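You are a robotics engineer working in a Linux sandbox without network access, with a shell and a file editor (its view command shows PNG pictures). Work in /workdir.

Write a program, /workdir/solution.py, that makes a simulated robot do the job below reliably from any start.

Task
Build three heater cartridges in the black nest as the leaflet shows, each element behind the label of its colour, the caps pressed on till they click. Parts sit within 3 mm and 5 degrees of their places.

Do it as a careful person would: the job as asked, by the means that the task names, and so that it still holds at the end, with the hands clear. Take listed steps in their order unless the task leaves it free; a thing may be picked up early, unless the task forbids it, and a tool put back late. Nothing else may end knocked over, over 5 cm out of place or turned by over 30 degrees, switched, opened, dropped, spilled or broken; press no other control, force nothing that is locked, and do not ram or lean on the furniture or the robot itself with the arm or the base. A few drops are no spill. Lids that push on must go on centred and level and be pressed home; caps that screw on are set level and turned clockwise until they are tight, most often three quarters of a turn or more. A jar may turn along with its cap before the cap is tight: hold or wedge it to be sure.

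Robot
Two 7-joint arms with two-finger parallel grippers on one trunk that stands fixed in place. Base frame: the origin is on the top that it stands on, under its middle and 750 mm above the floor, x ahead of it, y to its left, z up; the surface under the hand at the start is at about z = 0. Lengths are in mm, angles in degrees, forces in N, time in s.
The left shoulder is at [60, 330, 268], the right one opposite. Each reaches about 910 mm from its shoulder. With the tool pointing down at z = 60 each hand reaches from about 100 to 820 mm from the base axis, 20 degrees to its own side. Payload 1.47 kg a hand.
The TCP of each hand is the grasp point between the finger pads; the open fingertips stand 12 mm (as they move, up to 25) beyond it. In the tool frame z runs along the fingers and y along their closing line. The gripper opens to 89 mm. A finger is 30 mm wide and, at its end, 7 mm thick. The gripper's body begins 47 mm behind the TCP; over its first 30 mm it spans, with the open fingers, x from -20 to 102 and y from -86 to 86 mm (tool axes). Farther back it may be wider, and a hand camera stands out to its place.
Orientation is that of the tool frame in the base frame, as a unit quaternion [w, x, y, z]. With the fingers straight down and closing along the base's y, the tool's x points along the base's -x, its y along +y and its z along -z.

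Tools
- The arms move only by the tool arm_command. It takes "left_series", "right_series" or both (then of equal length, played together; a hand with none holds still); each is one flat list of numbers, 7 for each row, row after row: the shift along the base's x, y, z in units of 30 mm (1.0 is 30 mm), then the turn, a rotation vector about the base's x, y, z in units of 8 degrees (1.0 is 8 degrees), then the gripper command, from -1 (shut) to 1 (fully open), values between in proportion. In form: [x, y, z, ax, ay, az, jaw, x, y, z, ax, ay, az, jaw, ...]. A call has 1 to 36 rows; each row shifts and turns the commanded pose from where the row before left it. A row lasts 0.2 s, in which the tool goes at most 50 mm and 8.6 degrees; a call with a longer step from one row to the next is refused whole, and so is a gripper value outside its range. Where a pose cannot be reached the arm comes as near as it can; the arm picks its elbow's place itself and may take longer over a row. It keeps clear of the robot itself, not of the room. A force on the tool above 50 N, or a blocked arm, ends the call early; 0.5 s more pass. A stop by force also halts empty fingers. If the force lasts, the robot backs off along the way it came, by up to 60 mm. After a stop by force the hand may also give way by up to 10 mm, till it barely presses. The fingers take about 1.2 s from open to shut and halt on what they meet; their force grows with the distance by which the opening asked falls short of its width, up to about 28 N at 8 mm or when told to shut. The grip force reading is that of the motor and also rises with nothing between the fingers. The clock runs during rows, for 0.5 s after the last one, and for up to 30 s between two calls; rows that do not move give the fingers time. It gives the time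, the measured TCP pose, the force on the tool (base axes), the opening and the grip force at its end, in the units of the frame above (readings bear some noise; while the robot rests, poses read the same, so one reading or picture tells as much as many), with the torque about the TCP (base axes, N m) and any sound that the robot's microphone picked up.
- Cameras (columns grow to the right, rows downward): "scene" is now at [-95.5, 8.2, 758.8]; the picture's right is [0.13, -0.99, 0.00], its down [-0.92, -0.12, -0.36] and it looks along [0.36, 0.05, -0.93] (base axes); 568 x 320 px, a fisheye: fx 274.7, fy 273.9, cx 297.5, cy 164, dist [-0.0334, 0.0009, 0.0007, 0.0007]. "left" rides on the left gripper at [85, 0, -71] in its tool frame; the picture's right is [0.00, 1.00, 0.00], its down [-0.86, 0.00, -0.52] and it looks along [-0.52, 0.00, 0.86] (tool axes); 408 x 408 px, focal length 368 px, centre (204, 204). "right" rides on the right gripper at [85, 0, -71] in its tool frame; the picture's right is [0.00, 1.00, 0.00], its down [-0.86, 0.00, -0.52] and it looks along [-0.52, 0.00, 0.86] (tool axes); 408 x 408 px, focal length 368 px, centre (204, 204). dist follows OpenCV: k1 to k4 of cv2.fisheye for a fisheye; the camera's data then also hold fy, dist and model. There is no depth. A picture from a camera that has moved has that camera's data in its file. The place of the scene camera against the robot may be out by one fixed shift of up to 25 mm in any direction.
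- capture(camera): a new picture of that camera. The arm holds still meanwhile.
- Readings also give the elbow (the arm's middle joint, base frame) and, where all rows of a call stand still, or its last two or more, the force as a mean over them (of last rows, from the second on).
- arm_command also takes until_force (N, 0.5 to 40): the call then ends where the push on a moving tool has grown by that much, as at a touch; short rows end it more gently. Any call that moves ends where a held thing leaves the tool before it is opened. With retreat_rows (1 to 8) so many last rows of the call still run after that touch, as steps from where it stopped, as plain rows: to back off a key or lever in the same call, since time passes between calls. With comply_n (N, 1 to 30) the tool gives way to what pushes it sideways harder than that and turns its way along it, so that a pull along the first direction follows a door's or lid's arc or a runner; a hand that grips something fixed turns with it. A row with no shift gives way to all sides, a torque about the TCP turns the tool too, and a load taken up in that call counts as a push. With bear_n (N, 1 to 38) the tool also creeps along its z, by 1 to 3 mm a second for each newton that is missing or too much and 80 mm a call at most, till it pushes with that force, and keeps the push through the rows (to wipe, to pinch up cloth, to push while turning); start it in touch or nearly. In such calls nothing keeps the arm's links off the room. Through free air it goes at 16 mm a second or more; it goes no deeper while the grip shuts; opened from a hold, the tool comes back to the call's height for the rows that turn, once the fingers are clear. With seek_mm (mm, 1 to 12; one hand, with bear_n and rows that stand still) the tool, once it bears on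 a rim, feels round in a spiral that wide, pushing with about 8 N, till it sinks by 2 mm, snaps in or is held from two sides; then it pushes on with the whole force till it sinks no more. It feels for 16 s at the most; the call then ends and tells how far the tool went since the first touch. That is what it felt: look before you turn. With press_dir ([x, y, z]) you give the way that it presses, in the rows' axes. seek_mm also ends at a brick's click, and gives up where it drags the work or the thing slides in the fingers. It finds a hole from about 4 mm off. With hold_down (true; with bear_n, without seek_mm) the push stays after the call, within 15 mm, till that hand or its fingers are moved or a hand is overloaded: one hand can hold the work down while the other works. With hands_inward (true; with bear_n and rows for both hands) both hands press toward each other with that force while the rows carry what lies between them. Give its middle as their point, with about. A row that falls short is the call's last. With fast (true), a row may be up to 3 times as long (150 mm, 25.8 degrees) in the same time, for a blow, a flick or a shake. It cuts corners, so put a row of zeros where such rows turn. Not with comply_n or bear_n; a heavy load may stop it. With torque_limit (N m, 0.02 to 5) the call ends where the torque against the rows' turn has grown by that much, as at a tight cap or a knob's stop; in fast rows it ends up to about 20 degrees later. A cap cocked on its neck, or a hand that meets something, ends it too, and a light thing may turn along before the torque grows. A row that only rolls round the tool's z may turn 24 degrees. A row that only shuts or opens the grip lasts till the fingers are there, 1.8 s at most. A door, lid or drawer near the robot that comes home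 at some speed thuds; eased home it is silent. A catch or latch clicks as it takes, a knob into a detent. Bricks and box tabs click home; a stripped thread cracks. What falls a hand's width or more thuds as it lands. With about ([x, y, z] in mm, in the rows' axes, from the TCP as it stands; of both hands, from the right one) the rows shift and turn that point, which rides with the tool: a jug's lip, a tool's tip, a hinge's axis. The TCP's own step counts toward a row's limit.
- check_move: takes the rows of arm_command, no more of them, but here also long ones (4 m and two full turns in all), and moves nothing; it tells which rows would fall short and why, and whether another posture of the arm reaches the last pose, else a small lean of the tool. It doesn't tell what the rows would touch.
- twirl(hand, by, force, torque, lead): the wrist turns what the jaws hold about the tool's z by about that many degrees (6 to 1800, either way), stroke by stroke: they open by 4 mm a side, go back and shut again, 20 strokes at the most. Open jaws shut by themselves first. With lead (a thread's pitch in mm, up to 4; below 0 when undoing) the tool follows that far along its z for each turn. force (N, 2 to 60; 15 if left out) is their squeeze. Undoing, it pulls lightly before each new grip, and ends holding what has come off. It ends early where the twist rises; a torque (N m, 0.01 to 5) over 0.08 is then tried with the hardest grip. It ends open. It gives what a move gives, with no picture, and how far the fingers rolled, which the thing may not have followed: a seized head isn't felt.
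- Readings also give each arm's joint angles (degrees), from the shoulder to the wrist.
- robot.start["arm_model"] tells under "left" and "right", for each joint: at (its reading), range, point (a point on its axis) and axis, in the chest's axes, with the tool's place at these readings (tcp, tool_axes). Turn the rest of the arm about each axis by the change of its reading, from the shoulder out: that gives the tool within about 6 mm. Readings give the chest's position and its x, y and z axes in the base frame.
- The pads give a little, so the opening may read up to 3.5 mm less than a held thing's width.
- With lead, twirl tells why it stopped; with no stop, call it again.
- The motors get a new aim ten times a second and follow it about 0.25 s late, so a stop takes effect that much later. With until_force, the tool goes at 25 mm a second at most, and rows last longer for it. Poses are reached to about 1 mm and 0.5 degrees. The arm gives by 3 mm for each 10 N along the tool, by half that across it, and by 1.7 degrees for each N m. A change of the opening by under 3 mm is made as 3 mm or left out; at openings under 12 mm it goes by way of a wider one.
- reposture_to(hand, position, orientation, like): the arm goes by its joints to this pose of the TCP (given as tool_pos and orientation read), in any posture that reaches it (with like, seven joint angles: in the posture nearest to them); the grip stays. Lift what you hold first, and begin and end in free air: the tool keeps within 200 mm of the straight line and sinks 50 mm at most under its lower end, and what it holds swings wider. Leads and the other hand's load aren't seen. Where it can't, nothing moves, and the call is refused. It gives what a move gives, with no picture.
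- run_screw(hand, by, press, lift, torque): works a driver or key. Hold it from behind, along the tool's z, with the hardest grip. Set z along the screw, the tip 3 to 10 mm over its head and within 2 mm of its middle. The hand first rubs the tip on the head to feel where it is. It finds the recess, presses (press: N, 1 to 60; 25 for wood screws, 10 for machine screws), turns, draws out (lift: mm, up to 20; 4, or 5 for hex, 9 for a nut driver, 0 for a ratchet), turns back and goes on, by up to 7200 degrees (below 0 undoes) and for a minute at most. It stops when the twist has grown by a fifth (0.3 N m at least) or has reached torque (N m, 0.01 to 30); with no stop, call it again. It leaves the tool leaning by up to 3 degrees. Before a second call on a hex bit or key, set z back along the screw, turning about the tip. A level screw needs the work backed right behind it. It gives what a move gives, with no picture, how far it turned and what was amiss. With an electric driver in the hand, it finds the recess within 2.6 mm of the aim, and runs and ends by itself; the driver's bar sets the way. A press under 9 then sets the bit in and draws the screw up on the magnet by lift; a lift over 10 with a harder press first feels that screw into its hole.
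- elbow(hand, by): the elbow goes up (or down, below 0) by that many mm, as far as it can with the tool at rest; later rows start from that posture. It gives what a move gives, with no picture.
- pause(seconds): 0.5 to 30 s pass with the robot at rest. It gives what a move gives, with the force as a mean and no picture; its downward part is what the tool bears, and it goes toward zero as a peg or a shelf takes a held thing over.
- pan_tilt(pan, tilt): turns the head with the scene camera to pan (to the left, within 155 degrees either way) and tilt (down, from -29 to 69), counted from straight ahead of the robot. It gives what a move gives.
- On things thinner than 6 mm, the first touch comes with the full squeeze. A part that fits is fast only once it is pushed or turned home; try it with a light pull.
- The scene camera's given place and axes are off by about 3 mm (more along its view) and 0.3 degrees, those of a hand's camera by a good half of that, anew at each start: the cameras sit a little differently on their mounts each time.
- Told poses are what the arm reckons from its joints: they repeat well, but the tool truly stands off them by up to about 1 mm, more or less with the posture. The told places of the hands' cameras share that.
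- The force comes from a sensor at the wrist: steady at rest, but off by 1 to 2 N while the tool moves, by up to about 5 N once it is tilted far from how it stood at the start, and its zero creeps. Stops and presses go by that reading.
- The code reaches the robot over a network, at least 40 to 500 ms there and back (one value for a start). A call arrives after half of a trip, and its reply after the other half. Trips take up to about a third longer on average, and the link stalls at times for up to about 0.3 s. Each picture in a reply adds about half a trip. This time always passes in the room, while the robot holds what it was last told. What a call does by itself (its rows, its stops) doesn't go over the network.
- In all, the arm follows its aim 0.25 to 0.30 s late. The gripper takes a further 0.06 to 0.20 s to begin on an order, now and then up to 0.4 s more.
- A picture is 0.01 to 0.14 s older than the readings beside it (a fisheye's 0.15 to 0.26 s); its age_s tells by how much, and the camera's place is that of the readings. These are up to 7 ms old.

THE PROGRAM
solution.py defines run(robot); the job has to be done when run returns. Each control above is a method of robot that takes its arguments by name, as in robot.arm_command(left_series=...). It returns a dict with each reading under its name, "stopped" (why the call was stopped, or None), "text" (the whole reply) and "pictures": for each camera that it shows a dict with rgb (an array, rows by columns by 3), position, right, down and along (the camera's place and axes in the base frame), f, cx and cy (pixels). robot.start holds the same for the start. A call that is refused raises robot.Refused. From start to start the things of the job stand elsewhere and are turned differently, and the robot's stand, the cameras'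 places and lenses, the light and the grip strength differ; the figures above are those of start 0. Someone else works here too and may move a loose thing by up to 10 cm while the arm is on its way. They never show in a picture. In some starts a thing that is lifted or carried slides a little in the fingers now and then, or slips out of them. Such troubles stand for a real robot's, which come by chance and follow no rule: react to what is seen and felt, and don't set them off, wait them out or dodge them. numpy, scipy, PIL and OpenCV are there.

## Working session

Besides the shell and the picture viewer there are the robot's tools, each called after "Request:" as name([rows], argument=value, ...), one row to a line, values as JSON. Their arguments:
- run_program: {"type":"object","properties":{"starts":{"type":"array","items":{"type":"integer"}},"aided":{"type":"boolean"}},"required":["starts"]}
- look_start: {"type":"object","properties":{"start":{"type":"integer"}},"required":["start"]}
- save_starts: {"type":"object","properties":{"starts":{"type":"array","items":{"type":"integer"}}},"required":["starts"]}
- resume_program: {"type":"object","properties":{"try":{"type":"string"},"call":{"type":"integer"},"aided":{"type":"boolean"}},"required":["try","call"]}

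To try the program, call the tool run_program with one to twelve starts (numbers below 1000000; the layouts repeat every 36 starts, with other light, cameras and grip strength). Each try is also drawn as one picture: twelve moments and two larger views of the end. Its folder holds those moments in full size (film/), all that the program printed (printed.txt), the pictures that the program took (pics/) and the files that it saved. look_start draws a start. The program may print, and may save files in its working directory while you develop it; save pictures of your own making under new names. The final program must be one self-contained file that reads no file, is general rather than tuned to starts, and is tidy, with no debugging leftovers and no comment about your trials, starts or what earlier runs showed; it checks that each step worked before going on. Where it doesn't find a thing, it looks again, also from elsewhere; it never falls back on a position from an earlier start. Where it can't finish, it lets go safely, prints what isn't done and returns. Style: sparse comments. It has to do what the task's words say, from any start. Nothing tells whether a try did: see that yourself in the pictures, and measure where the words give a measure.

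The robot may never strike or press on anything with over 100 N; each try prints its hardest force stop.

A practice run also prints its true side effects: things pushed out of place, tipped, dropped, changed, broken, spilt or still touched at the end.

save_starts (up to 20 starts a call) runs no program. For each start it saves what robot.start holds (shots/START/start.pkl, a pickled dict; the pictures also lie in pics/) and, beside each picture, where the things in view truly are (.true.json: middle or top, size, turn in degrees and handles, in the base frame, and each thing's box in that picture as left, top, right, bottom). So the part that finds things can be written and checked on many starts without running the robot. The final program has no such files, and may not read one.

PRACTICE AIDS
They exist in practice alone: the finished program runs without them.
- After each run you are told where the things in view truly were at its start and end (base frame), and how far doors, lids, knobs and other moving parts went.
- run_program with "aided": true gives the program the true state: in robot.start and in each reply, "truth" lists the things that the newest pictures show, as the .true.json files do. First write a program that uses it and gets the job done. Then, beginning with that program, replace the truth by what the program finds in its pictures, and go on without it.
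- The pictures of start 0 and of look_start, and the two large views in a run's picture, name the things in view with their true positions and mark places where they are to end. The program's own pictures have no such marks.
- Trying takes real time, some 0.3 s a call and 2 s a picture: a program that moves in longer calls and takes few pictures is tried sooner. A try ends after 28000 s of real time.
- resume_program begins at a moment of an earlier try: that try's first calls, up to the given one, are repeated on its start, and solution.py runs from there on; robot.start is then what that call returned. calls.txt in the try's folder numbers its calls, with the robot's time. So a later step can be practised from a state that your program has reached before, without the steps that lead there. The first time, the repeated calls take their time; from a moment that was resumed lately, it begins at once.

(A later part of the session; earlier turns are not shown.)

```bash
cd /workdir; cat src/30_parts.py src/35_hand.py src/37_bench.py
```

```text
# ---------------------------------------------------------------- the parts

@dataclass(frozen=True)
class Shape:
    solids: tuple     # convex pieces, each a tuple of (radius, height) circles
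    marks: tuple      # (radius, height) circles that show on the top face
    radius: float
    height: float
    grip_width: float
    mouth: int = 0    # which end of a cup is open: 1 for the top, -1 for the foot


def chamfered(radius, low, high, edge):
    return (radius - edge, low), (radius, low + edge), (radius, high - edge), (radius - edge, high)


ELEMENT = Shape((chamfered(12.0, 0, 4, 0.7), chamfered(4.0, 4, 66, 0.9)), (), 12.0, 66.0, 8.0)
SHAPES = {
    "barrel": Shape((chamfered(16.0, 0, 52, 0.8),), ((13.4, 51.6),), 16.0, 52.0, 32.0, 1),
    "wick": Shape((chamfered(12.4, 0, 40, 0.8),), ((4.5, 39.2),), 12.4, 40.0, 24.8),
    "seal": Shape((chamfered(12.4, 0, 8, 0.6),), ((4.4, 7.3),), 12.4, 8.0, 24.8),
    "cap": Shape((chamfered(19.4, 0, 16, 0.1),), ((4.6, 16.0), (19.3, 16.0)), 19.4, 16.0, 38.8, -1),
    "red": ELEMENT, "yellow": ELEMENT, "blue": ELEMENT}


@dataclass(eq=False)
class Part:
    kind: str
    foot: np.ndarray
    axis: np.ndarray
    score: float = 0.0
    squash: np.ndarray = 0.0   # strain of a soft part in a grip, as a matrix

    @property
    def shape(self):
        return SHAPES[self.kind]

    def point(self, height):
        return self.foot + height * self.axis

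    @property
    def middle(self):
        return self.point(self.shape.height / 2)

    @property
    def top(self):
        return self.point(self.shape.height)

    @property
    def stance(self):
        return "upright" if self.axis[2] > 0.98 else "inverted" if self.axis[2] < -0.98 else "lying"

    @property
    def axes(self):
        x = unit(np.cross(self.axis, [0, 1, 0] if abs(self.axis[1]) < 0.9 else [1, 0, 0]))
        return (np.eye(3) - self.squash) @ np.column_stack([x, np.cross(self.axis, x), self.axis])

    def moved(self, shift, rotvec=(0, 0, 0)):
        axis = turn(rotvec) @ self.axis
        return replace(self, foot=self.middle + shift - axis * self.shape.height / 2, axis=axis)

    def flipped(self):
        return replace(self, foot=self.top, axis=-self.axis)

    def from_tool(self, at, axes):
        return replace(self, foot=at + axes @ self.foot, axis=axes @ self.axis)

    def in_tool(self, at, axes):
        return replace(self, foot=(self.foot - at) @ axes, axis=self.axis @ axes)

    def surface(self):
        local = np.concatenate([ring(r, z, 16).points for solid in self.shape.solids for r, z in solid])
        return self.foot + local @ self.axes.T

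    def pieces(self):
        return np.split(self.surface(), len(self.shape.solids))

    def hulls(self, view, count=48):
        """For each convex piece, the corners of its silhouette: in the part's axes, and as pixels."""
        result = []
        for solid in self.shape.solids:
            local = np.concatenate([ring(r, z, count).points for r, z in solid])
            pixels = view.project(self.foot + local @ self.axes.T)
            order = cv2.convexHull(pixels.astype(np.float32), returnPoints=False).ravel()
            result.append((local[order], pixels[order].astype(np.float32)))
        return result

    def outline(self, view, lowest=-1.0):
        hulls, parts = self.hulls(view), []
        for k, (local, pixels) in enumerate(hulls):
            ends = np.roll(local, -1, 0)
            length = np.linalg.norm(np.roll(pixels, -1, 0) - pixels, axis=1)
            way = np.concatenate([[0], np.cumsum(length)])
            s = np.linspace(0, way[-1], int(np.clip(way[-1] / 2.5, 24, 140)), endpoint=False)
            i = np.searchsorted(way, s, side="right") - 1
            points = local[i] + (ends - local)[i] * ((s - way[i]) / length[i])[:, None]
            at = view.project(self.foot + points @ self.axes.T)
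            keep = points[:, 2] > lowest
            for _, other in hulls[:k] + hulls[k + 1:]:
                keep &= np.array([cv2.pointPolygonTest(other, (float(u), float(v)), True) < -1.5 for u, v in at])
            parts.append(Outline(points, unit(ends - local)[i], np.ones(len(i))).only(keep))
        if unit(view.place - self.top) @ self.axis > 0.25:
            parts += [ring(r, z, int(np.clip(2 * r * view.scale(self.top), 12, 60))) for r, z in self.shape.marks]
        return Outline.join(parts)

    def silhouette(self, view, corner, size):
        mask = np.zeros(size, np.uint8)
        for _, pixels in self.hulls(view, 16):
            cv2.fillConvexPoly(mask, np.round((pixels - corner) * 16).astype(np.int32), 1, shift=4)
        return mask > 0


def resting(kind, middle, yaw=None):
    """A part on the table with its middle over a point: upright, or lying with its top toward yaw."""
    shape = SHAPES[kind]
    axis, z = UP, shape.height / 2
    if yaw is not None:
        axis = unit(heading(yaw) - UP * (shape.radius - shape.grip_width / 2) / (shape.height - 4))
        z = shape.radius + axis[2] * (shape.height / 2 - 4)
    return Part(kind, at_height(middle, z) - axis * shape.height / 2, axis)


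def refine(views, part, shifts, turns=(), search=0.0, lowest=-1.0):
    """Lays a part's outline on the pictures' edges.

    shifts and turns list the directions in which it is free, each scaled by how far it may be off.
    """
    def outline(view):
        own = part.outline(view, lowest)
        return Outline(part.foot + own.points @ part.axes.T - part.middle, own.runs @ part.axes.T, own.swell)

    if search:
        first, grid = outline(views[0]), shift_grid(search, max(0.7, 1.1 / views[0].scale(part.top)), *unit(shifts))
        part = part.moved(best_shift(views[0], part.middle + first.points, first.runs, grid))
    outlines = [outline(view) for view in views]
    free = block_diag(np.reshape(shifts, (-1, 3)), np.reshape(turns, (-1, 3)))

    def model(x):
        change = x[1:] @ free
        r = turn(change[3:])
        return [(view, part.middle + change[:3] + o.points @ r.T, o.runs @ r.T, 0.15 * x[0] * o.swell)
                for view, o in zip(views, outlines)]

    x, share = fit_edges(model, np.zeros(1 + len(free)), np.full(1 + len(free), 3.0), (3.5, 2.5, 1.5))
    return replace(part.moved(*np.split(x[1:] @ free, 2)), score=share)


LEVEL = ((3.0, 0.0, 0.0), (0.0, 3.0, 0.0))


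def refine_resting(view, part, search=0.0):
    return refine([view], part, LEVEL, [8 * UP] if part.stance == "lying" else [], search)


def shows_end(view, part):
    return abs(unit(view.place - part.middle) @ part.axis) > 0.3 and view.scale(part.middle) > 0.8


def as_before(view, part, earlier):
    """Keeps the way in which a part was thought to point, unless the picture tells it."""
    told = part.kind in COLOURS or (part.shape.mouth and shows_end(view, part))
    return part.flipped() if not told and part.kind == earlier.kind and part.axis @ earlier.axis < -0.7 else part


def right_way_round(view, part):
    """Flips a barrel or cap if need be: an open end is darker inside than on its rim."""
    shape, facing = part.shape, unit(view.place - part.middle) @ part.axis
    if not shape.mouth or not shows_end(view, part):
        return part
    rings = [ring(shape.radius - inset, shape.height * (facing > 0), 36).points for inset in (1.5, 5.5)]
    rim, inside = (view.sample(view.project(part.foot + points @ part.axes.T)).mean(-1) + 5 for points in rings)
    is_open = np.median(rim / inside) > 1.2
    log("mouth", part.kind, part.stance, round(facing, 2), round(float(np.median(rim / inside)), 2))
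    return part if is_open == (facing * shape.mouth > 0) else part.flipped()


def colour_match(view, part, inside):
    """How well the pixels of a blob suit a kind of part (0 to 1)."""
    t = view.tints
    shares = {c: float(np.mean(t[c][inside])) for c in COLOURS}
    if part.kind in COLOURS:
        return min(shares[part.kind] / 0.3, 1.0)
    if max(shares.values()) > 0.15:
        return 0.0
    light = t["light"][inside]
    lit = (light > np.percentile(light, 35)) & (light <= max(np.percentile(light, 50), 235))
    cream = float(np.median((t["gb"] - t["gr"])[inside][lit])) if lit.any() else 0.0
    bright = np.percentile(light, 85) / np.median(t["light"][t["table"]])
    warm = float(np.clip((cream - 0.04) / 0.1, 0, 1))
    match = 0.6 + 0.4 * (warm if part.kind == "wick" else 1 - warm)
    if part.kind == "cap":
        return match * float(np.interp(bright, [0.6, 0.9, 2.4, 3.2], [0.3, 1, 1, 0.7]))
    return match * float(np.interp(bright, [1.0, 1.7], [0.3, 1]))


def read_blob(view, inside, hidden, toppled):
    """The part that best explains a blob, given as arrays of rows and columns."""
    pixels = np.column_stack(inside[::-1]).astype(float)
    corner = pixels.min(0) - 40
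    size = tuple((pixels.max(0) - corner + 41).astype(int)[::-1])
    blob = np.zeros(size, bool)
    blob[tuple((pixels - corner).astype(int).T[::-1])] = True
    left, top = corner.astype(int) + 40
    shown = ~np.pad(hidden, 40, constant_values=True)[top:top + size[0], left:left + size[1]]

    def overlap(part):
        mask = part.silhouette(view, corner, size)
        return np.sum(mask & blob) / (np.sum((mask & shown) | blob) + 0.3 * np.sum(mask & ~shown))

    def centred(part):
        for _ in range(3):
            rows, columns = np.nonzero(part.silhouette(view, corner, size) & shown)
            if len(rows):
                here, there = view.on_plane([corner + [columns.mean(), rows.mean()], pixels.mean(0)], part.middle[2])
                part = part.moved(there - here)
        return part

    guesses = []
    for kind, shape in SHAPES.items():
        spot = view.on_plane(pixels.mean(0), shape.height / 3)
        match = colour_match(view, resting(kind, spot), inside)
        if match < 0.35:
            continue
        parts = [(centred(resting(kind, spot)), 1.0)]
        if toppled:
            prior = 0.93 if shape.height > shape.radius else 0.75
            parts += [(centred(resting(kind, spot, yaw)), prior) for yaw in range(0, 360 if kind in COLOURS else 180, 12)]
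        guesses += sorted(((overlap(p), match * prior, p) for p, prior in parts), key=lambda g: -g[0])[:3]
    best = None
    for fit, match, part in sorted(guesses, key=lambda g: -g[0] * g[1])[:4]:
        if fit > 0.45:
            part = refine_resting(view, part)
            part.score = match * overlap(part) * (0.35 + 0.65 * part.score)
            best = part if best is None or part.score > best.score else best
    return right_way_round(view, best) if toppled and best is not None else best


def on_table(p):
    return -200 < p[0] < 720 and abs(p[1]) < 560


def detect(view, hidden, toppled=False):
    """The loose parts that stand out against the table in one picture, outside the hidden mask."""
    labels, _ = ndimage.label(ndimage.binary_opening(~view.tints["table"] & ~hidden, np.ones((2, 2))), np.ones((3, 3)))
    found = []
    for k, box in enumerate(ndimage.find_objects(labels)):
        rows, columns = np.nonzero(ndimage.binary_fill_holes(labels[box] == k + 1))
        inside = (rows + box[0].start, columns + box[1].start)
        pixels = np.column_stack(inside[::-1])
        spot = view.on_plane(pixels.mean(0), 15.0)
        area = len(pixels) / view.scale(spot) ** 2
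        if len(pixels) > 20 and 200 < area < 4500 and on_table(spot) and view.shows(pixels).all():
            part = read_blob(view, inside, hidden, toppled)
            if part is not None and part.score > 0.35:
                found.append(part)
    return found


# ---------------------------------------------------------------- the hand's shape

FULL_OPENING = 89.0
FINGER = ((0.0, 7.5), (32.0, 13.0), (55.0, 36.0), (72.0, 42.0))   # distance from the tip, thickness


def tip_depth(opening):
    """How far the fingertips stand beyond the TCP; they move on a linkage."""
    return math.sqrt(55.0 ** 2 - ((opening - 17.0) / 2) ** 2) - 29.8


def finger_points(opening, side):
    return np.array([[x, side * (opening / 2 + share * np.interp(back, *zip(*FINGER))), tip_depth(opening) - back]
                     for back in range(0, 73, 8) for x in (-15, -7.5, 0, 7.5, 15) for share in (0, 0.5, 1)])


def hand_points(opening):
    """Points on the fingers, the gripper's body, its camera and the wrist, in the tool's axes."""
    body = [[x, y, -47] for x in range(-20, 21, 10) for y in range(-50, 51, 10)]
    camera = [[x, y, z] for x in range(30, 103, 12) for y in range(-24, 25, 12) for z in (-47, -77)]
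    wrist = [ring(48, z, 20).points for z in range(-77, -300, -20)]
    return np.concatenate([finger_points(opening, 1), finger_points(opening, -1), body, camera, *wrist])


def tool_axes(yaw, lean=0.0):
    """Fingers down, camera on the side that yaw points to; lean tips the wrist to that side."""
    x, y = heading(yaw), heading(yaw - 90)
    return turn(-lean * y) @ np.column_stack([x, y, -UP])


@dataclass
class Pose:
    at: np.ndarray
    yaw: float
    lean: float = 0.0

    @staticmethod
    def of(at, axes):
        yaw = bearing(axes[:, 1]) + 90
        return Pose(np.array(at), yaw, math.degrees(math.atan2(-axes[:, 2] @ heading(yaw), -axes[2, 2])))

    @property
    def axes(self):
        return tool_axes(self.yaw, self.lean)

    def moved(self, shift):
        return replace(self, at=self.at + shift)


# ---------------------------------------------------------------- what is on the table

CELL, CORNER, CELLS = 5.0, np.array([-200.0, -700.0]), (193, 281)
LOW, TALL, SLOPE = 102.0, 285.0, 0.45   # above a carton's height there is only the leaflet, which leans back
WALL_Y, BACK_X = -525.0, 600.0   # till the side and back walls have been seen
POST = ((0, 0, 56, 0, 62), (-5, 0, 36, 0, 900), (40, 0, 34, 125, 168))
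BASE_KEEP_OUT = 73.0
SURE = 0.42
STOCK = {"barrel": 3, "wick": 3, "seal": 3, "cap": 3, "red": 1, "yellow": 1, "blue": 1}


def painted(view, things, margin=2):
    """A mask of convex things, each given by its points."""
    mask = np.zeros(view.size[::-1], np.uint8)
    for points in things:
        points = points[(points - view.place) @ view.axes[2] > 15]
        if len(points) > 2:
            pixels = np.clip(view.project(points), -20000, 20000).astype(np.float32)
            cv2.fillConvexPoly(mask, np.round(cv2.convexHull(pixels)).astype(np.int32), 1)
    return ndimage.binary_dilation(mask, iterations=margin)


def drum(x, y, radius, low, high):
    return np.concatenate([ring(radius, z, 20, (x, y)).points for z in np.linspace(low, high, 2 + int(abs(high - low) / 40))])


def behind_hand(view):
    """Where the fingers and what they hold show in a hand camera's picture."""
    things = [finger_points(view.opening, side) for side in (1, -1)] + (view.held.pieces() if view.held else [])
    return painted(view, [view.tool_at + points @ view.tool_axes.T for points in things], 5)


class Bench:
    """The nest, the loose parts and the tall things, as far as they have been seen."""

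    def __init__(self, shoulders):
        self.shoulders, self.nest, self.wall, self.back = shoulders, None, WALL_Y, BACK_X
        self.parts, self.built = [], [[], [], []]
        self.upset, self.misread = False, []   # whether parts may have fallen; where a close look proved one wrong
        self.cells = np.dstack([np.moveaxis(np.indices(CELLS), 0, -1) * CELL + CORNER, np.zeros(CELLS)])
        self.bare = np.zeros(CELLS, bool)
        self.room = 380.0 - self.cells[..., 0]

    def robot_drums(self):
        """Upright cylinders (x, y, radius, low, high) for the post and the arms' bases."""
        return list(POST) + [(*s[:2], r, 0, z) for s in self.shoulders for r, z in ((63, 12), (48, 150))]

    def stack_drums(self):
        layers = ((17, 0, RIM + 0.5), (5.5, RIM, STEM_TIP + 1), (17, 0, RIM), (13, RIM, 63), (20.4, 50, 67.5))
        return [(*self.nest.socket(i)[:2], *layer) for i in range(3) for layer in layers[:len(self.built[i])]]

    def drums(self, skip=()):
        drums = list(POST) + [(*s[:2], BASE_KEEP_OUT, 0, 150) for s in self.shoulders] + self.stack_drums()
        if self.nest is not None:
            drums += self.nest.ears()
        for part in self.parts:
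            if all(norm(part.middle - other.middle) > 1 for other in skip):
                radius, height = part.shape.radius, part.shape.height
                if part.stance == "lying":
                    drums += [(x, y, radius, 0, z + radius) for x, y, z in map(part.point, np.linspace(4, height - 4, 4))]
                else:
                    drums.append((*part.foot[:2], radius, 0, part.middle[2] + height / 2))
        return np.array(drums, float)

    def clearance(self, points, skip=()):
        """How far the points keep from everything but the table top and the skipped parts."""
        def distance(out, over):
            return (np.hypot(np.maximum(out, 0), np.maximum(over, 0)) + np.minimum(np.maximum(out, over), 0)).min()

        x, y, radius, low, high = self.drums(skip).T
        z = points[:, 2]
        near = distance(np.hypot(points[:, :1] - x, points[:, 1:2] - y) - radius,
                        np.maximum(z[:, None] - high, np.where(low > 0, low, -99) - z[:, None]))
        if self.nest is not None:
            near = min(near, distance(self.nest.beside(points) - 1, z - NEST_TOP))
        spots = points[:, :2] - np.outer(SLOPE * z * (z > LOW), (1, 0))
        room = ndimage.map_coordinates(self.room, ((spots - CORNER) / CELL).T, order=1, mode="nearest")
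        tall = np.maximum(room - 12, z - TALL).min()
        return float(min(near, tall, points[:, 1].min() - self.wall, self.back - points[:, 0].max()))

    def room_at(self, points, pose, skip=()):
        return self.clearance(pose.at + points @ pose.axes.T, skip)

    def hidden(self, view):
        """Where the fingers, the robot and what stands in the nest show in a picture."""
        things = [drum(x, y, radius + 2, low, min(high + 1, view.place[2] - 30)) for x, y, radius, low, high in self.robot_drums()]
        return painted(view, things + [drum(*stack) for stack in self.stack_drums()]) | behind_hand(view)

    def known(self, view):
        return painted(view, [piece for part in self.parts if part.score > SURE for piece in part.pieces()], 3)

    def wanted(self, kind):
        return STOCK[kind] - sum(stack.count(kind) for stack in self.built)

    def loose(self, kind):
        sure = [p for p in self.parts if p.kind == kind and p.score > SURE]
        return sorted(sure, key=lambda p: -p.score)[:self.wanted(kind)]

    def missing(self):
        return [kind for kind in STOCK if len(self.loose(kind)) < self.wanted(kind)]

    def near(self, point, reach):
        return sorted((p for p in self.parts if norm((p.middle - point)[:2]) < reach), key=lambda p: norm(p.middle - point))

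    def forget(self, point, reach):
        self.parts = [p for p in self.parts if norm((p.middle - point)[:2]) >= reach]

    def put(self, part):
        """Enters a part in place of whatever was thought to be there."""
        for height in np.linspace(0, part.shape.height, 5):
            self.forget(part.point(height), 12)
        self.parts.append(part)

    def observe(self, view):
        """Brings the parts and the map of bare table up to date."""
        table = view.tints["table"].astype(np.float32)

        def green(points):
            pixels = view.project(points)
            return view.sample(pixels, table) * view.shows(pixels) * ((points - view.place) @ view.axes[2] > 20)

        self.bare |= green(self.cells) > 0.9
        self.parts = [p for p in self.parts if np.mean(green(p.middle + shift_grid(7, 3.5))) < 0.85]
        hidden = self.hidden(view) | painted(view, self.nest.pieces())
        self.enter(view, detect(view, hidden, self.upset))
        if self.upset and self.missing():
            # parts that touch one another show one by one
            self.enter(view, detect(view, hidden | self.known(view), True))
        self.map_tall_things()

    def enter(self, view, parts):
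        for part in parts:
            part.score *= float(np.interp(view.scale(part.middle), [0.5, 1.0, 1.6], [0.7, 0.9, 1.0]))
            rivals = [p for p in self.parts if norm((p.middle - part.middle)[:2]) < 0.8 * (p.shape.radius + part.shape.radius)]
            # one picture cannot tell what lies by the nest from what lies on it
            tricky = self.nest.beside(part.middle) < 45 or any(
                norm(part.middle - spot) < 20 and self.nest.beside(spot) < 75 for spot in self.misread)
            doubtful = self.upset and tricky and part.score < 0.68 and not any(
                p.kind == part.kind and norm(p.middle - part.middle) < 6 and abs(p.axis @ part.axis) > 0.99 for p in rivals)
            if not doubtful and not self.on_fixture(part) and all(p.score < part.score + 0.05 for p in rivals):
                part = as_before(view, part, rivals[0]) if rivals else part
                self.parts = [p for p in self.parts if p not in rivals] + [part]

    def on_fixture(self, part):
        return self.nest.beside(part.middle) < 0 or any(
            low == 0 and norm(part.middle[:2] - (x, y)) < radius + 2 for x, y, radius, low, _ in self.robot_drums() + self.nest.ears())

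    def map_tall_things(self):
        """Wide patches that never showed bare table are taken to be tall: the leaflet, a carton, a wall."""
        x, y = self.cells[..., 0], self.cells[..., 1]
        if self.bare.sum() > 5000:
            self.wall = min(y[0, self.bare.sum(0) > 20].min(), -500.0)
            self.back = max(x[self.bare.sum(1) > 20, 0].max(), self.nest.centre[0] + 250)
        unseen = ~self.bare & ((x > self.nest.centre[0] + 70) | (np.abs(y) > 500))
        unseen = ndimage.binary_opening(np.pad(unseen, 6, mode="edge"), np.ones((11, 11)))[6:-6, 6:-6]
        self.room = CELL * (ndimage.distance_transform_edt(~unseen) - ndimage.distance_transform_edt(unseen))
```

```bash
cd /workdir; cat src/38_fallen.py src/40_arm.py; cat dev/dbg.py; cat mk.sh
```

```text
# ---------------------------------------------------------------- parts that have fallen on or against the nest

VOXEL = 2.0


def evidence(view, bench, kind):
    """For each pixel, how far it speaks for (up to 1) or against (down to -1) a part that is not yet known."""
    nest, t = bench.nest, view.tints
    hidden, block = bench.hidden(view) | bench.known(view), painted(view, nest.pieces())
    coloured = t["red"] | t["yellow"] | t["blue"]
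    labels = {c: painted(view, [nest.label(i)]) for i, c in enumerate(nest.colours)}
    printed = np.any([ndimage.binary_dilation(t[c], iterations=3) & area for c, area in labels.items()], axis=0)
    covered = np.any([ndimage.binary_erosion(area, iterations=4) for area in labels.values()], axis=0) & ~printed
    dark = block & ~coloured & ~covered & (t["light"] < 1.5 * np.percentile(t["light"][block], 35))
    shown = ndimage.binary_fill_holes(~t["table"] & ~dark & ~printed & ~hidden)
    votes = np.where(shown, 0.6 if kind in COLOURS else 1.0 * ~coloured, np.where(dark | printed, -0.3, -1.0)) * ~hidden
    if kind in COLOURS:
        votes[t[kind]] = ~labels[kind][t[kind]]
    return ndimage.gaussian_filter(votes, 1.0)


class Volume:
    """What pictures from several sides say about a kind of part in the space round the nest."""

    def __init__(self, views, bench, kind):
        self.kind, self.corner = kind, at_height(bench.nest.centre - (140, 200, 0), -VOXEL)
        self.voxels = self.corner + VOXEL * np.moveaxis(np.indices((135, 200, 60)), 0, -1)
        votes = count = 0
        for view in views:
            pixels = view.project(self.voxels)
            behind = (self.voxels[..., 2] < NEST_TOP) & (bench.nest.beside(view.on_plane(pixels, NEST_TOP)) < 0)
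            shown = view.shows(pixels) & ~behind
            votes, count = votes + shown * view.sample(pixels, evidence(view, bench, kind)), count + shown
        self.votes = np.where(self.voxels[..., 2] < 0, -1, votes / np.maximum(count, 3))
        self.density = ndimage.gaussian_filter(np.maximum(self.votes, 0) ** 2, 2.5) * (bench.nest.beside(self.voxels) < 80)
        shape = SHAPES[kind]
        self.inner = np.concatenate([ring(solid[1][0] - 1.5, z - shape.height / 2, 6).points for solid in shape.solids
                                     for z in np.linspace(solid[0][1] + 1.5, solid[-1][1] - 1.5, 2 + int(solid[-1][1] / 15))])

    def support(self, part, shifts=0.0):
        points = (part.middle + shifts)[..., None, :] + self.inner @ part.axes.T
        return ndimage.map_coordinates(self.votes, ((points - self.corner) / VOXEL).T, order=1, cval=-1).mean(0)

    def guesses(self):
        """For the thickest spot that is left, the best supported part at each slope of its axis."""
        apart = np.linalg.norm(self.voxels - self.voxels.reshape(-1, 3)[self.density.argmax()], axis=-1)
        middles = self.voxels[::2, ::2, ::2][apart[::2, ::2, ::2] < SHAPES[self.kind].height / 2 + 10]
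        self.density[apart < 40] = 0
        for slope in np.radians(np.arange(-90 if self.kind in COLOURS else 0, 91, 15)):
            parts = [Part(self.kind, np.zeros(3), math.cos(slope) * heading(yaw) + math.sin(slope) * UP)
                     for yaw in np.linspace(0, 360, 1 + int(24 * math.cos(slope)), endpoint=False)]
            parts = [p.moved(middles[self.support(p, middles - p.middle).argmax()] - p.middle) for p in parts]
            yield max(parts, key=self.support)

    def climb(self, part):
        def moved(x):
            return part.moved(x[:3], 2 * x[3:] @ part.axes.T[:2])

        return moved(minimize(lambda x: -self.support(moved(x)), np.zeros(5), method="Nelder-Mead",
                              options={"initial_simplex": 3 * np.eye(6, 5), "maxfev": 150}).x)


def settled(part):
    """Sets a part that nearly stands or lies straight, or nearly touches the table or the nest's top, just so."""
    flat = resting(part.kind, part.middle, bearing(part.axis))
    if angle_between(flat.axis, part.axis) < 6 and norm(flat.middle - part.middle) < 4:
        return replace(flat, score=part.score)
    if part.stance != "lying":
        axis = np.sign(part.axis[2]) * UP
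        part = replace(part, foot=part.middle - axis * part.shape.height / 2, axis=axis)
    lowest = part.surface()[:, 2].min()
    return part.moved(UP * next((z - lowest for z in (0.0, NEST_TOP) if abs(z - lowest) < 3), 0.0))


def find_fallen(views, bench, kind):
    """A part in any attitude on or by the nest, from pictures taken from several sides; or None."""
    views = [view.without(behind_hand(view)) for view in views if view.shows(view.project(bench.nest.centre))]
    if len(views) < 3:
        return None
    volume, found = Volume(views, bench, kind), []
    for guess in [*volume.guesses(), *volume.guesses()]:
        for part in (guess, volume.climb(guess)) if volume.support(guess) > 0.1 else ():
            for _ in range(2):
                part = refine(views, part, 3 * np.eye(3), 8 * part.axes.T[:2])
            if volume.support(part) > 0.15 and part.score > 0.5:
                found.append(part)
    log("fallen", kind, len(views), sorted([(round(float(volume.support(p)), 2), round(p.score, 2), p.middle.round().tolist(), round(float(p.axis[2]), 2)) for p in found], key=lambda f: -f[0] * f[1] ** 2)[:1])
    if not found:
        return None
    part = settled(max(found, key=lambda p: volume.support(p) * p.score ** 2))
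    if part.axis[2] < 0 and kind not in COLOURS:
        part = part.flipped()
    seeing = [view for view in views if view.shows(view.project([part.middle]))[0]] or views
    return right_way_round(max(seeing, key=lambda view: abs(unit(view.place - part.middle) @ part.axis)), part)


# ---------------------------------------------------------------- arms

ROW_MM, ROW_DEG = 20.0, 6.0
ELBOW_RADIUS, ELBOW_REACH, WRIST_RADIUS = 48.0, 105.0, 95.0


class Chain:
    """One arm's kinematics."""

    def __init__(self, model, chest):
        self.zero, self.limits = np.array(model["at"], float), np.array(model["range"], float)
        self.points, self.spins = np.array(model["point"]) + chest, unit(model["axis"])
        self.tcp, self.axes = np.array(model["tcp"]) + chest, np.array(model["tool_axes"]).T
        self.shoulder = self.points[0]
        self.side = float(np.sign(self.shoulder[1]))
        self.wall = WALL_Y

    def forward(self, joints):
        """The TCP, the tool's axes, and a point and a direction for each joint."""
        r, t, points, spins = np.eye(3), np.zeros(3), [], []
        for point, spin, angle in zip(self.points, self.spins, joints - self.zero):
            points.append(r @ point + t)
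            spins.append(r @ spin)
            m = turn(spin * angle)
            t, r = t + r @ (point - m @ point), r @ m
        return r @ self.tcp + t, r @ self.axes, np.array(points), np.array(spins)

    def solve(self, pose, joints):
        ease, axes = np.array([1, 1, 0.1, 1, 0.6, 1, 1]), pose.axes
        for _ in range(25):
            at, now, points, spins = self.forward(joints)
            miss = np.concatenate([pose.at - at, 200 * cv2.Rodrigues(axes @ now.T)[0].ravel()])
            if norm(miss) < 0.5:
                return joints if np.all(np.abs(joints - self.limits.mean(1)) < np.ptp(self.limits, axis=1) / 2 - 2) else None
            slopes = np.vstack([np.cross(spins, at - points).T, 200 * spins.T]) * ease
            step = ease * (slopes.T @ np.linalg.solve(slopes @ slopes.T + 25 * np.eye(6), miss))
            joints = joints + np.degrees(step * min(1, 0.4 / np.abs(step).max()))
        return None

    def wall_gap(self, joints):
        """How far the elbow, a drum along its joint's axis, and the wrist keep from the side wall."""
        _, _, points, spins = self.forward(joints)
        along = min(abs(spins[3, 1]), 1.0)
        elbow = points[3, 1] - ELBOW_REACH * along - ELBOW_RADIUS * math.sqrt(1 - along ** 2)
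        return min(elbow, points[4, 1] - WRIST_RADIUS) - self.wall

    def post_gap(self, joints):
        points = self.forward(joints)[2]
        return np.linalg.norm(np.linspace(points[3], points[5], 12)[:, :2] - POST[1][:2], axis=1).min()

    def posture(self, pose):
        """Joint angles for a pose, with the elbow upright and the arm clear of the wall and the post; or None."""
        way = bearing(pose.at - 200 * pose.axes[:, 2] - self.shoulder)
        joints = self.solve(pose, np.array([-self.side * way, -10, 0, 140, 0, 50, self.side * wrap(pose.yaw - way)]))
        fine = joints is not None and joints[5] > -10 and self.wall_gap(joints) > 18 and self.post_gap(joints) > 68
        return joints if fine else None

    def is_easy(self, pose):
        """Whether the arm reaches a pose without folding up or crowding the post."""
        joints = self.posture(pose)
        return joints is not None and joints[3] < 168 and self.post_gap(joints) > 125


class Arm:
    """One hand: its commanded pose, its camera and what it holds."""

    def __init__(self, robot, name):
        self.robot, self.name, self.reading = robot, name, robot.start
        self.chain = Chain(robot.start["arm_model"][name], np.array(robot.start["chest position"]))
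        self.at, self.axes = self.measured()
        self.asked = self.opening
        first = View(robot.start["pictures"][name], name)
        self.camera_at = (first.told_place - self.at) @ self.axes
        self.camera_axes = first.told_axes @ self.axes
        self.mount, self.drift = np.zeros(6), np.zeros(3)
        self.held = self.held_as_seen = None
        self.parked = self.clicked = self.eased = False

    def read(self, what):
        return self.reading[f"{self.name}_{what}"]

    @property
    def opening(self):
        return self.read("opening")

    @property
    def joints(self):
        return np.array(self.read("joint angles"), float)

    def measured(self):
        w, x, y, z = self.read("orientation")
        return np.array(self.read("tool_pos"), float), Rotation.from_quat([x, y, z, w]).as_matrix()

    @property
    def pose(self):
        return Pose.of(self.at, self.axes)

    @property
    def load(self):
        """The held part in the base frame."""
        return self.held.from_tool(*self.measured())

    @property
    def tips_height(self):
        return self.measured()[0][2] - tip_depth(self.opening)

    @property
    def grips(self):
        return self.eased or self.opening > self.asked + 0.3

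    def around(self, radius, way, z, yaw=0.0, lean=0.0):
        """A pose given from the shoulder; yaw counts from the way to it."""
        return Pose(at_height(self.chain.shoulder + radius * heading(way), z), way + yaw, lean)

    def outline(self):
        points = hand_points(max(self.opening, self.asked))
        return points if self.held is None else np.concatenate([points, self.held.surface()])

    def rows(self, path, step=ROW_MM):
        rows, at, axes = [], self.at, self.axes
        jaw = 2 * np.clip(self.asked / FULL_OPENING, 0, 1) - 1
        for pose in path:
            shift, rotvec = pose.at - at, turn_between(axes, pose.axes)
            n = max(1, math.ceil(max(norm(shift) / step, norm(rotvec) / ROW_DEG)))
            rows += [[*(shift / n / 30), *(rotvec / n / 8), jaw]] * n
            at, axes = pose.at, pose.axes
        return rows

    def series(self, rows):
        return {f"{self.name}_series": [float(v) for row in rows for v in row]}

    def take(self, reading):
        """Takes in a reading; returns whether the hand is where it was sent."""
        self.reading, self.parked = reading, False
        at, axes = self.measured()
        arrived = not reading["stopped"] and norm(at - self.at) < 4 and norm(turn_between(axes, self.axes)) < 2
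        log(self.name, "at", at, "err", at - self.at, "F", self.read("force"), "w", self.opening, self.read("grip_force"), "t", reading["t"], "gap", round(self.chain.wall_gap(self.joints)), extra(reading))
        if not arrived:
            self.at, self.axes = at, axes
        sounds = " ".join(line for line in reading["text"].splitlines() if line.startswith("heard"))
        self.clicked |= "snap" in sounds or "click" in sounds
        if self.held is not None and ("left the tool" in str(reading["stopped"]) or not self.grips):
            raise Dropped(self)
        return arrived

    def send(self, rows, **options):
        for i in range(0, len(rows), 36):
            reading = self.robot.arm_command(**self.series(rows[i:i + 36]), **options)
            for row in rows[i:i + 36]:
                self.at = self.at + 30 * np.array(row[:3])
                self.axes = turn(8 * np.array(row[3:6])) @ self.axes
            if not self.take(reading):
                return False
        return True

    def follow(self, *path, step=ROW_MM, rest=0, **options):
        return self.send(self.rows(list(path) + [path[-1]] * rest, step), **options)

    def rise(self, z):
        for _ in range(3):
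            if self.at[2] < z - 1:
                self.follow(self.pose.moved((z - self.at[2]) * UP))

    def bear(self, force, **options):
        """Pushes along the fingers with a steady force."""
        self.follow(self.pose, rest=5, bear_n=force, **options)
        self.at = self.measured()[0]

    def can_follow(self, *path):
        text = self.robot.check_move(**self.series(self.rows(path, 40.0)))["text"]
        log("check", text[:300]) if "fall short" in text else 0
        return "fall short" not in text

    def grip(self, opening, eased=False):
        self.asked, self.eased = opening, eased
        self.send([[0.0] * 6 + self.rows([self.pose])[0][6:]])

    def swing(self, pose, joints):
        """Goes to a pose by the joints; returns whether it got there, or None if that is refused."""
        x, y, z, w = Rotation.from_matrix(pose.axes).as_quat()
        try:
            reading = self.robot.reposture_to(hand=self.name, position=pose.at.tolist(),
                                              orientation=[w, x, y, z], like=joints.tolist())
        except self.robot.Refused as refusal:
            log("refused", pose, joints, str(refusal)[:300])
            return None
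        self.at, self.axes = pose.at.copy(), pose.axes
        log("swing", np.round(joints), np.round(reading[self.name + "_joint angles"] - joints))
        return self.take(reading)

    def look(self):
        view = View(self.robot.capture(camera=self.name)["pictures"][self.name], self.name)
        view.opening, view.held, view.read_pose = self.opening, self.held, self.measured()
        keep(self.locate(view))
        return self.locate(view)

    def locate(self, view):
        view.drift = self.drift
        view.tool_axes = view.told_axes.T @ self.camera_axes
        view.tool_at = view.told_place - self.drift - view.tool_axes @ self.camera_at
        return view.correct(self.mount)

    def match_camera(self, views):
        """Finds how the camera's told poses lie against the hand's, from pictures at several wrist angles."""
        self.camera_axes = Rotation.from_matrix([v.told_axes @ v.read_pose[1] for v in views]).mean().as_matrix()
        slopes = np.vstack([np.hstack([v.told_axes.T @ self.camera_axes, np.eye(3)[:, :2]]) for v in views])
        x = np.linalg.lstsq(slopes, np.concatenate([v.told_place - v.read_pose[0] for v in views]), rcond=None)[0]
        self.camera_at, self.drift = x[:3], at_height(x[3:], 0)
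        for view in views:
            self.locate(view)




import pickle, time as _time, traceback
np.set_printoptions(suppress=True, linewidth=250, precision=2)
_LOG = []
_N = [0]
_T0 = _time.time()
def log(*a):
    with open("log.txt", "a") as f:
        f.write(" ".join(str(round(x, 2)) if isinstance(x, float) else str(x) for x in a) + "\n")
def extra(reading):
    lines = [l for l in reading["text"].split("\n") if not l.startswith(("t:", "left_", "right_", "chest", "head", "left joints", "right joints"))]
    return " | ".join(l[:150].replace("the force on the tool changed by as much as was asked; the commanded pose now lies on the row's line, as far along as the", "TOUCH") for l in lines)
def keep(view):
    _N[0] += 1
    log("PIC", _N[0], view.camera)
    h = view.held
    with open("views.pkl", "ab") as f:
        pickle.dump(dict(n=_N[0], place=view.told_place, mount=(view.place, view.axes), drift=view.drift, read_pose=view.read_pose, tool_at=view.tool_at, tool_axes=view.tool_axes, opening=view.opening,
                         held=None if h is None else (h.kind, h.foot.copy(), h.axis.copy())), f)
_run = run
def run(robot):
    try:
        _run(robot)
    except Exception:
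        log(traceback.format_exc()); print(traceback.format_exc()[-700:])
    log("real", _time.time() - _T0)
cd /workdir && cat src/*.py dev/dbg.py > solution.py && cp solution.py lib.py && python3 -c "import lib"
```

```bash
cd /workdir; sed -n 1,370p src/50_job.py
```

```text
# ---------------------------------------------------------------- grasps

GRIP_DEPTH = {"barrel": 22.0, "wick": 12.0, "seal": 6.8, "cap": 12.0, **dict.fromkeys(COLOURS, 14.0)}
SQUEEZE = {"barrel": 8.0, "wick": 7.0, "seal": 6.0, "cap": 8.0, **dict.fromkeys(COLOURS, 8.0)}
HOVER, CARRY = 125.0, 100.0
STEEP = 0.87   # a part whose axis rises more steeply is taken like a standing one
PARK = {"left": 25.0, "right": -8.0}


@dataclass
class Grasp:
    arm: Arm
    part: Part
    yaw: float
    lean: float
    play: float = 18.0
    shift: float = 0.0   # off the part's middle, across the fingers' closing line
    room: float = 0.0
    cost: float = 0.0

    @property
    def endwise(self):
        return abs(self.part.axis @ heading(self.yaw + 90)) > 0.7

    @property
    def alongside(self):
        return abs(self.part.axis[2]) < STEEP and not self.endwise

    @property
    def width(self):
        return self.part.shape.height if self.endwise else self.part.shape.grip_width

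    @property
    def opening(self):
        return min(self.width + self.play, FULL_OPENING)

    @property
    def catches(self):
        """Whether the fingers meet enough of the part, and not an element's foot."""
        part = self.part
        if self.alongside or self.endwise:
            reach = 9 + self.alongside * part.shape.height / 2
            return (-9 if part.kind in COLOURS else -reach) <= self.shift <= reach
        high = part.middle + max(part.shape.height / 2 - 3.5, 0.3 * part.shape.height) * UP
        x, _, z = (high - self.pose.at) @ self.pose.axes
        return abs(self.shift) < 9 and z < tip_depth(self.width) and abs(x) < 24 + part.shape.height / 2

    @property
    def pose(self):
        """The hand round the part, its fingertips clear of what the part rests on."""
        part = self.part
        sin, cos = math.sin(math.radians(self.lean)), math.cos(math.radians(self.lean))
        floor = NEST_TOP + 0.8 if min(part.foot[2], part.top[2]) > NEST_TOP - 1 else 0.0
        if self.alongside:
            spot = part.point(min(part.shape.height / 2, 28.0) + self.shift)
            wanted = spot[2] - 9
        elif self.endwise:
            spot, wanted = part.middle + self.shift * heading(self.yaw), part.middle[2] - 12
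        else:
            above = part.shape.height / 2 - GRIP_DEPTH[part.kind]
            spot, wanted = part.middle + max(above + 5, 0) * part.axis / part.axis[2], part.middle[2] + above
            # a leaning hand has to reach past the middle of a flat part
            inset = min(self.lean, 10 if part.axis[2] > 0 else 4) * (wanted < floor + 6)
            spot = spot + (self.shift - inset) * heading(self.yaw)
        tips = at_height(spot, max(wanted, floor + 1.2 + 15 * abs(sin)))
        return Pose(tips + tip_depth(self.width) * (sin * heading(self.yaw) + cos * UP), self.yaw, self.lean)

    def hover(self, out):
        pose = self.pose
        return pose.moved(out * max(HOVER - pose.at[2], 55))

    @property
    def exits(self):
        """Upward, else along the fingers."""
        return [UP, -self.pose.axes[:, 2]] if self.lean else [UP]

    def way_out(self, bench, exits):
        """How far the open hand keeps from other things, and by which of the exits it leaves."""
        points, pose = hand_points(self.opening), self.pose
        if bench.nest.beside(self.part.middle) < 45:
            points = np.concatenate([points, finger_points(self.width, 1), finger_points(self.width, -1)])
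        room, best = bench.room_at(points, pose, [self.part]), (-1.0, UP)
        if room > 0 and (pose.at + points[points[:, 2] < -40] @ pose.axes.T)[:, 2].min() > 5:
            for out in exits:
                if best[0] < min(room, 10):
                    rooms = [bench.room_at(points, pose.moved(out * d), [self.part]) for d in (CARRY / 2, CARRY)]
                    best = max(best, (min(room, *rooms), out), key=lambda o: o[0])
        return best

    def outlook(self, bench):
        """A pose near the way in from which the camera sees the part."""
        behind, points, options = self.hover(-self.pose.axes[:, 2]), hand_points(self.opening), []
        for back in (45, 20, 0) if self.lean >= 0 else (0, -30, -60):
            pose = replace(behind, at=at_height(behind.at - back * heading(self.yaw), max(behind.at[2], HOVER - 25)))
            joints = self.arm.chain.posture(pose)
            if joints is not None and joints[3] < 172:
                options.append((min(bench.room_at(points, pose), 12), pose))
        return max(options, key=lambda o: o[0])[1] if options else behind


def grasp_choices(arm, part, stopgaps):
    """For each way round the part, its grasps with the preferred lean first, and what that way costs.

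    A stopgap only serves to take the part to where a better grasp can be had.
    """
    offset = part.middle - arm.chain.shoulder
    if abs(part.axis[2]) < STEEP:
        for side in [part] if part.shape.mouth or part.kind in COLOURS else [part, part.flipped()]:
            way = bearing(side.axis)
            yield [Grasp(arm, side, way, lean) for lean in (33, 29, 25)], 0
            yield [Grasp(arm, side, way + 180, lean) for lean in (-57, -61)], 30
            for yaw in (way, way + 180) if stopgaps else ():
                yield [Grasp(arm, side, yaw, lean) for lean in (0, 10, 20, -15, -30)], 150
        if stopgaps and part.shape.height > 2 * part.shape.radius and abs(part.axis[2]) < 0.25:
            for turned in (90, -90):
                yield [Grasp(arm, part, bearing(part.axis) + turned, lean) for lean in (0, 10, -10)], 200
    else:
        leans = range(0, 40 if stopgaps else 1, 3)
        for turned in range(-165, 166, 15):
            yaw = bearing(offset) + turned
            cost = abs(turned) / 30 + 100 * abs(part.axis @ heading(yaw + 90))
            if part.axis[2] < 0:
                yield [Grasp(arm, part, yaw, lean) for lean in (30, 26)], cost
            yield [Grasp(arm, part, yaw, lean) for lean in leans if stopgaps or part.axis[2] > 0], cost + 150 * (part.axis[2] < 0)


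def grasps(arms, bench, part, play=18.0, shift=0.0, stopgaps=True):
    found = []
    for arm in arms:
        if arm.chain.side * part.middle[1] < (-200 if part.middle[0] > 180 else -100):
            continue
        offset = (part.middle - arm.chain.shoulder)[:2]
        for choices, cost in grasp_choices(arm, part, stopgaps):
            for grasp in choices:
                grasp.play, grasp.shift = play, shift
                wrist = offset + 272 * math.sin(math.radians(grasp.lean)) * heading(grasp.yaw)[:2]
                if norm(wrist) < 210 or not grasp.catches:
                    continue
                grasp.room, out = grasp.way_out(bench, grasp.exits)
                joints = arm.chain.posture(grasp.pose) if grasp.room > 1.5 else None
                if joints is not None and arm.chain.posture(grasp.pose.moved(CARRY * out)) is not None:
                    grasp.cost = (cost + 300 / (min(grasp.room, 25) + 2) + norm(offset) / 25 + 5 * arm.parked
                                  + abs(joints[6] - arm.joints[6]) / 45 + 2 * abs(shift) + abs(play - 18) / 2
                                  + (grasp.lean + 20) * (part.stance == "upright" and grasp.lean > 0))
                    if grasp.lean < 0 and not arm.chain.is_easy(grasp.pose.moved(CARRY * out)):
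                        grasp.cost += 150
                    found.append(grasp)
                    if grasp.room > 10:
                        break
    return found


# ---------------------------------------------------------------- moving and looking

class Worker:
    """Gets the hands about and keeps track of what is on the table."""

    def __init__(self, robot):
        self.robot = robot
        self.arms = [Arm(robot, name) for name in HANDS]
        self.bench = Bench([arm.chain.shoulder for arm in self.arms])
        self.nests = {}

    def gaps(self, arm, start, goal):
        """How far the hand and the elbow keep clear along the way that the joints take."""
        points, gaps = arm.outline()[::2], []
        lowest = min(arm.chain.forward(joints)[0][2] for joints in (start, goal)) - 50
        for joints in np.linspace(start, goal, 3 + int(np.abs(goal - start).max() / 5)):
            at, axes, _, _ = arm.chain.forward(joints)
            placed = at_height(at, max(at[2], lowest)) + points @ axes.T
            gaps.append((min(self.bench.clearance(placed), placed[:, 2].min() - 10), arm.chain.wall_gap(joints)))
        return np.array(gaps)

    def is_free(self, arm, postures, margin):
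        """Whether a route keeps clear; its first and last legs may come as near as its ends are."""
        legs = [self.gaps(arm, a, b) for a, b in zip([arm.joints] + postures, postures)]
        wanted = np.full((len(legs), 2), (margin, 14.0))
        for end in (0, -1):
            wanted[end] = np.minimum(wanted[end], legs[end][end] - 2)
        return all(np.all(leg >= least) for leg, least in zip(legs, wanted))

    def routes(self, arm, goal):
        """Lists of poses that end at the goal: straight there, then by ever wider and higher ways."""
        def via(pose, radius, z, sector, lean):
            offset, side = pose.at - arm.chain.shoulder, arm.chain.side
            way = side * np.clip(side * bearing(offset), -sector, sector + 20)
            return arm.around(max(norm(offset[:2]), radius) if z < 300 else radius, way, max(pose.at[2], z),
                              np.clip(wrap(pose.yaw - bearing(offset)), -165, 165), pose.lean * lean)

        yield [goal]
        for how in ((0, 150, 45, 1), (290, 160, 55, 0), (290, 210, 55, 0), (340, 380, 50, 0), (290, 380, 70, 0)):
            first, last = via(arm.pose, *how), via(goal, *how)
            yield from ([last, goal], [first, goal], [first, last, goal])
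        for turned in (90, -90, 160, -160):   # past the post with the camera turned away from it
            first, last = (replace(pose, yaw=bearing(pose.at - arm.chain.shoulder) + turned) for pose in (arm.pose, goal))
            yield from ([via(last, 0, 150, 45, 1), last, goal], [first, via(first, 0, 150, 45, 1), goal])

    def swing_to(self, arm, goal):
        if arm.chain.posture(goal) is None:
            return False
        for margin, route in itertools.product((14.0, 5.0), self.routes(arm, goal)):
            postures = [arm.chain.posture(pose) for pose in route]
            if all(joints is not None for joints in postures) and self.is_free(arm, postures, margin):
                for pose, joints in zip(route, postures):
                    arrived = arm.swing(pose, joints)
                    if not arrived:
                        break
                if arrived is not None or (pose is goal and len(route) > 1 and route[-2].at[2] > 200):
                    return bool(arrived)
        log("no route", arm.pose, goal)
        return False

    def travel(self, arm, goal):
        """Brings a hand to a pose in free air, with the other one out of the way."""
        for other in self.arms:
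            if other is not arm and not other.parked:
                self.park(other)
        return self.swing_to(arm, goal)

    def park(self, arm):
        pose = arm.around(290, PARK[arm.name], 330, np.clip(arm.chain.side * arm.joints[6], -90, 90))
        if not self.swing_to(arm, pose):
            arm.rise(380)
            if not self.swing_to(arm, pose):
                raise Trouble(f"the {arm.name} hand cannot get out of the way")
        arm.parked = True

    def look_round(self, radius, way):
        views = []
        for arm in self.arms:
            sense = math.copysign(1, arm.chain.side * arm.joints[6])
            for yaw in (135, 67.5, 0, -67.5, -135):
                if self.swing_to(arm, arm.around(radius, way * arm.chain.side, 330, sense * yaw)):
                    views.append(arm.look())
        return views

    def survey(self):
        views, bench = [], self.bench
        for arm in self.arms:
            arm.asked = FULL_OPENING
            arm.rise(380)
            if arm.at[0] > 450:
                arm.follow(arm.pose.moved((450 - arm.at[0], 0, 0)))
        for radius, way in ((290, -14), (330, -30), (300, 0)):
            views += self.look_round(radius, way)
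            bench.nest = find_nest(views + [View(self.robot.start["pictures"]["scene"], "scene")])
            if bench.nest is not None:
                break
        else:
            raise Trouble("the nest was not found")
        for view in views:
            bench.observe(view)
        for arm in self.arms:
            arm.chain.wall = bench.wall
        log("wall", bench.wall, bench.back, bench.nest.centre)
        for arm in self.arms[::-1]:
            views += self.calibrate(arm, [view for view in views if view.camera == arm.name])
        bench.parts, bench.nest = [], self.nests["left"]
        for view in views:
            bench.observe(self.arms[HANDS.index(view.camera)].locate(view))
        log("parts", [(p.kind, p.foot[:2].round().tolist(), round(float(p.score), 2)) for p in bench.parts], "MISSING", bench.missing())

    def calibrate(self, arm, earlier):
        nest, views = self.bench.nest, []
        way = bearing(nest.centre - arm.chain.shoulder)
        for shots in (((250, 120), (135, 120), (135, 0), (135, -120)), ((160, 60), (160, 0), (160, -60))):
            sense = math.copysign(1, arm.chain.side * arm.joints[6])
            for z, yaw in shots:
                if self.travel(arm, Pose(at_height(nest.centre, z), way + sense * yaw)):
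                    views.append(arm.look())
            if len(views) > 2:
                arm.match_camera(earlier + views)
                arm.mount, self.nests[arm.name], share = calibrate(views, nest)
                log("calibrated", arm.name, arm.mount, self.nests[arm.name], share, len(views))
                if share > 0.5:
                    return views
        raise Trouble(f"the {arm.name} camera does not show the nest clearly")

    def look_at(self, spot, toward):
        """Takes in a picture of the table round a spot, if it can be from the given side."""
        options = []
        for arm, yaw, aside, z in itertools.product(self.arms, range(0, 360, 30), (60, 120), (230, 320)):
            pose = Pose(at_height(spot + aside * heading(yaw), z), yaw)
            reach = norm((pose.at - arm.chain.shoulder)[:2])
            if 230 < reach < 560 and pose.at[0] > 120 and self.bench.room_at(arm.outline()[::2], pose) > 25:
                options.append((abs(wrap(yaw - toward)) + aside / 2 + z / 2 + reach / 10 + 20 * arm.parked, arm, pose))
        for _, arm, pose in sorted(options, key=lambda o: o[0])[:16]:
            if arm.chain.is_easy(pose) and self.travel(arm, pose):
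                view = arm.look()
                self.bench.observe(view)
                log("looked at", spot, [(p.kind, p.stance, p.middle[:2].round().tolist(), round(float(p.score), 2)) for p in self.bench.near(spot, 200) if p.stance != "upright"], "MISSING", self.bench.missing())
                return [view]
        return []

    def look_for(self, kinds, near=None):
        """Looks round a spot, round the nest and then over the whole table till no part of these kinds is missing."""
        bench, views = self.bench, []
        centre = bench.nest.centre if near is None else near
        spots = [np.array([x, y, 0.0]) for x in (40, 220, 400, bench.back - 150) for y in (-450, -270, -90, 90, 270, 450)]
        spots.sort(key=lambda spot: norm(spot - centre))
        looks = [(centre, toward) for toward in (0, 120, 240)] + [(bench.nest.centre, toward) for toward in (300, 60, 180)]
        for n, (spot, toward) in enumerate(looks + [(spot, toward) for toward in (0, 135) for spot in spots], 1):
            if not set(kinds) & set(bench.missing()):
                return
            bench.upset = True
            views += self.look_at(spot, toward)
            if n in (3, 6):
                for kind in sorted(bench.missing(), key=lambda k: k not in kinds):
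                    part = find_fallen(views, bench, kind)
                    if part is not None:
                        bench.put(part)


# ---------------------------------------------------------------- taking and putting down

def tilt(part):
    """The lean at which the hand holds a part upright; the part is given in the tool's axes."""
    return -math.degrees(math.atan2(part.axis[0], -part.axis[2]))


def carrying(arm, foot, yaw):
    """The pose at which the held part stands upright on a point."""
    pose = Pose(np.zeros(3), yaw, tilt(arm.held))
    return pose.moved(foot - pose.axes @ arm.held.foot)


def in_hand(view, part, search):
    """Where a held part shows, if it can only shift across the fingers' length."""
    x, y, _ = view.tool_axes.T
    strain = np.clip(1 - (view.opening + 0.5) / part.shape.grip_width, 0, 0.3)
    part = replace(part.from_tool(view.tool_at, view.tool_axes), squash=strain * np.outer(y, y))
    seen = refine([view], part, [3 * x, 3 * y], search=search)
    return seen.in_tool(view.tool_at, view.tool_axes)


class Handler(Worker):
    """Picks parts up and puts them down."""

    def __init__(self, robot):
        super().__init__(robot)
        self.failed, self.keep_free = [], []

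    def best_grasp(self, parts):
        def failures(grasp):
            return sum(1 + (abs(old.shift - grasp.shift) < 2) for old in self.failed
                       if old.arm is grasp.arm and norm(old.part.middle - grasp.part.middle) < 10
                       and abs(wrap(old.yaw - grasp.yaw)) < 25 and abs(old.lean - grasp.lean) < 9)

        found, best = [], None
        for plays, shifts in (((18,), (0,)), ((9, 22, 36), (0, 3, 7, -7)), ((9,), (13, -13, 20, -20, 28, -28))):
            for part, play, shift in itertools.product(parts, plays, shifts):
                found += [grasp for grasp in grasps(self.arms, self.bench, part, play, shift) if failures(grasp) < 4]
            best = min(found, key=lambda grasp: grasp.cost + 50 * failures(grasp), default=None)
            if best is not None and best.room > 4 and best.cost < 150:
                break
        return best

    def confirm(self, view, part):
        """The part as a close picture shows it, or None if it is not there."""
        bench = self.bench
        bench.forget(part.middle, 8)
        bench.observe(view)
        seen = next((p for p in bench.near(part.middle, 12) if p.kind == part.kind and p.score > 0.5), None)
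        if seen is None:
            seen = refine_resting(view.without(behind_hand(view)), part, search=7.0)
            inside = np.nonzero(seen.silhouette(view, 0, view.size[::-1]))
            log("confirm by edges", part.kind, part.foot, seen.foot, round(seen.score, 2), len(inside[0]), [(p.kind, round(float(p.score), 2)) for p in bench.near(part.middle, 12)])
            if (len(inside[0]) < 200 or seen.score < 0.45 or np.mean(view.tints["table"][inside]) > 0.25
                    or colour_match(view, seen, inside) < 0.7):
                return None
```

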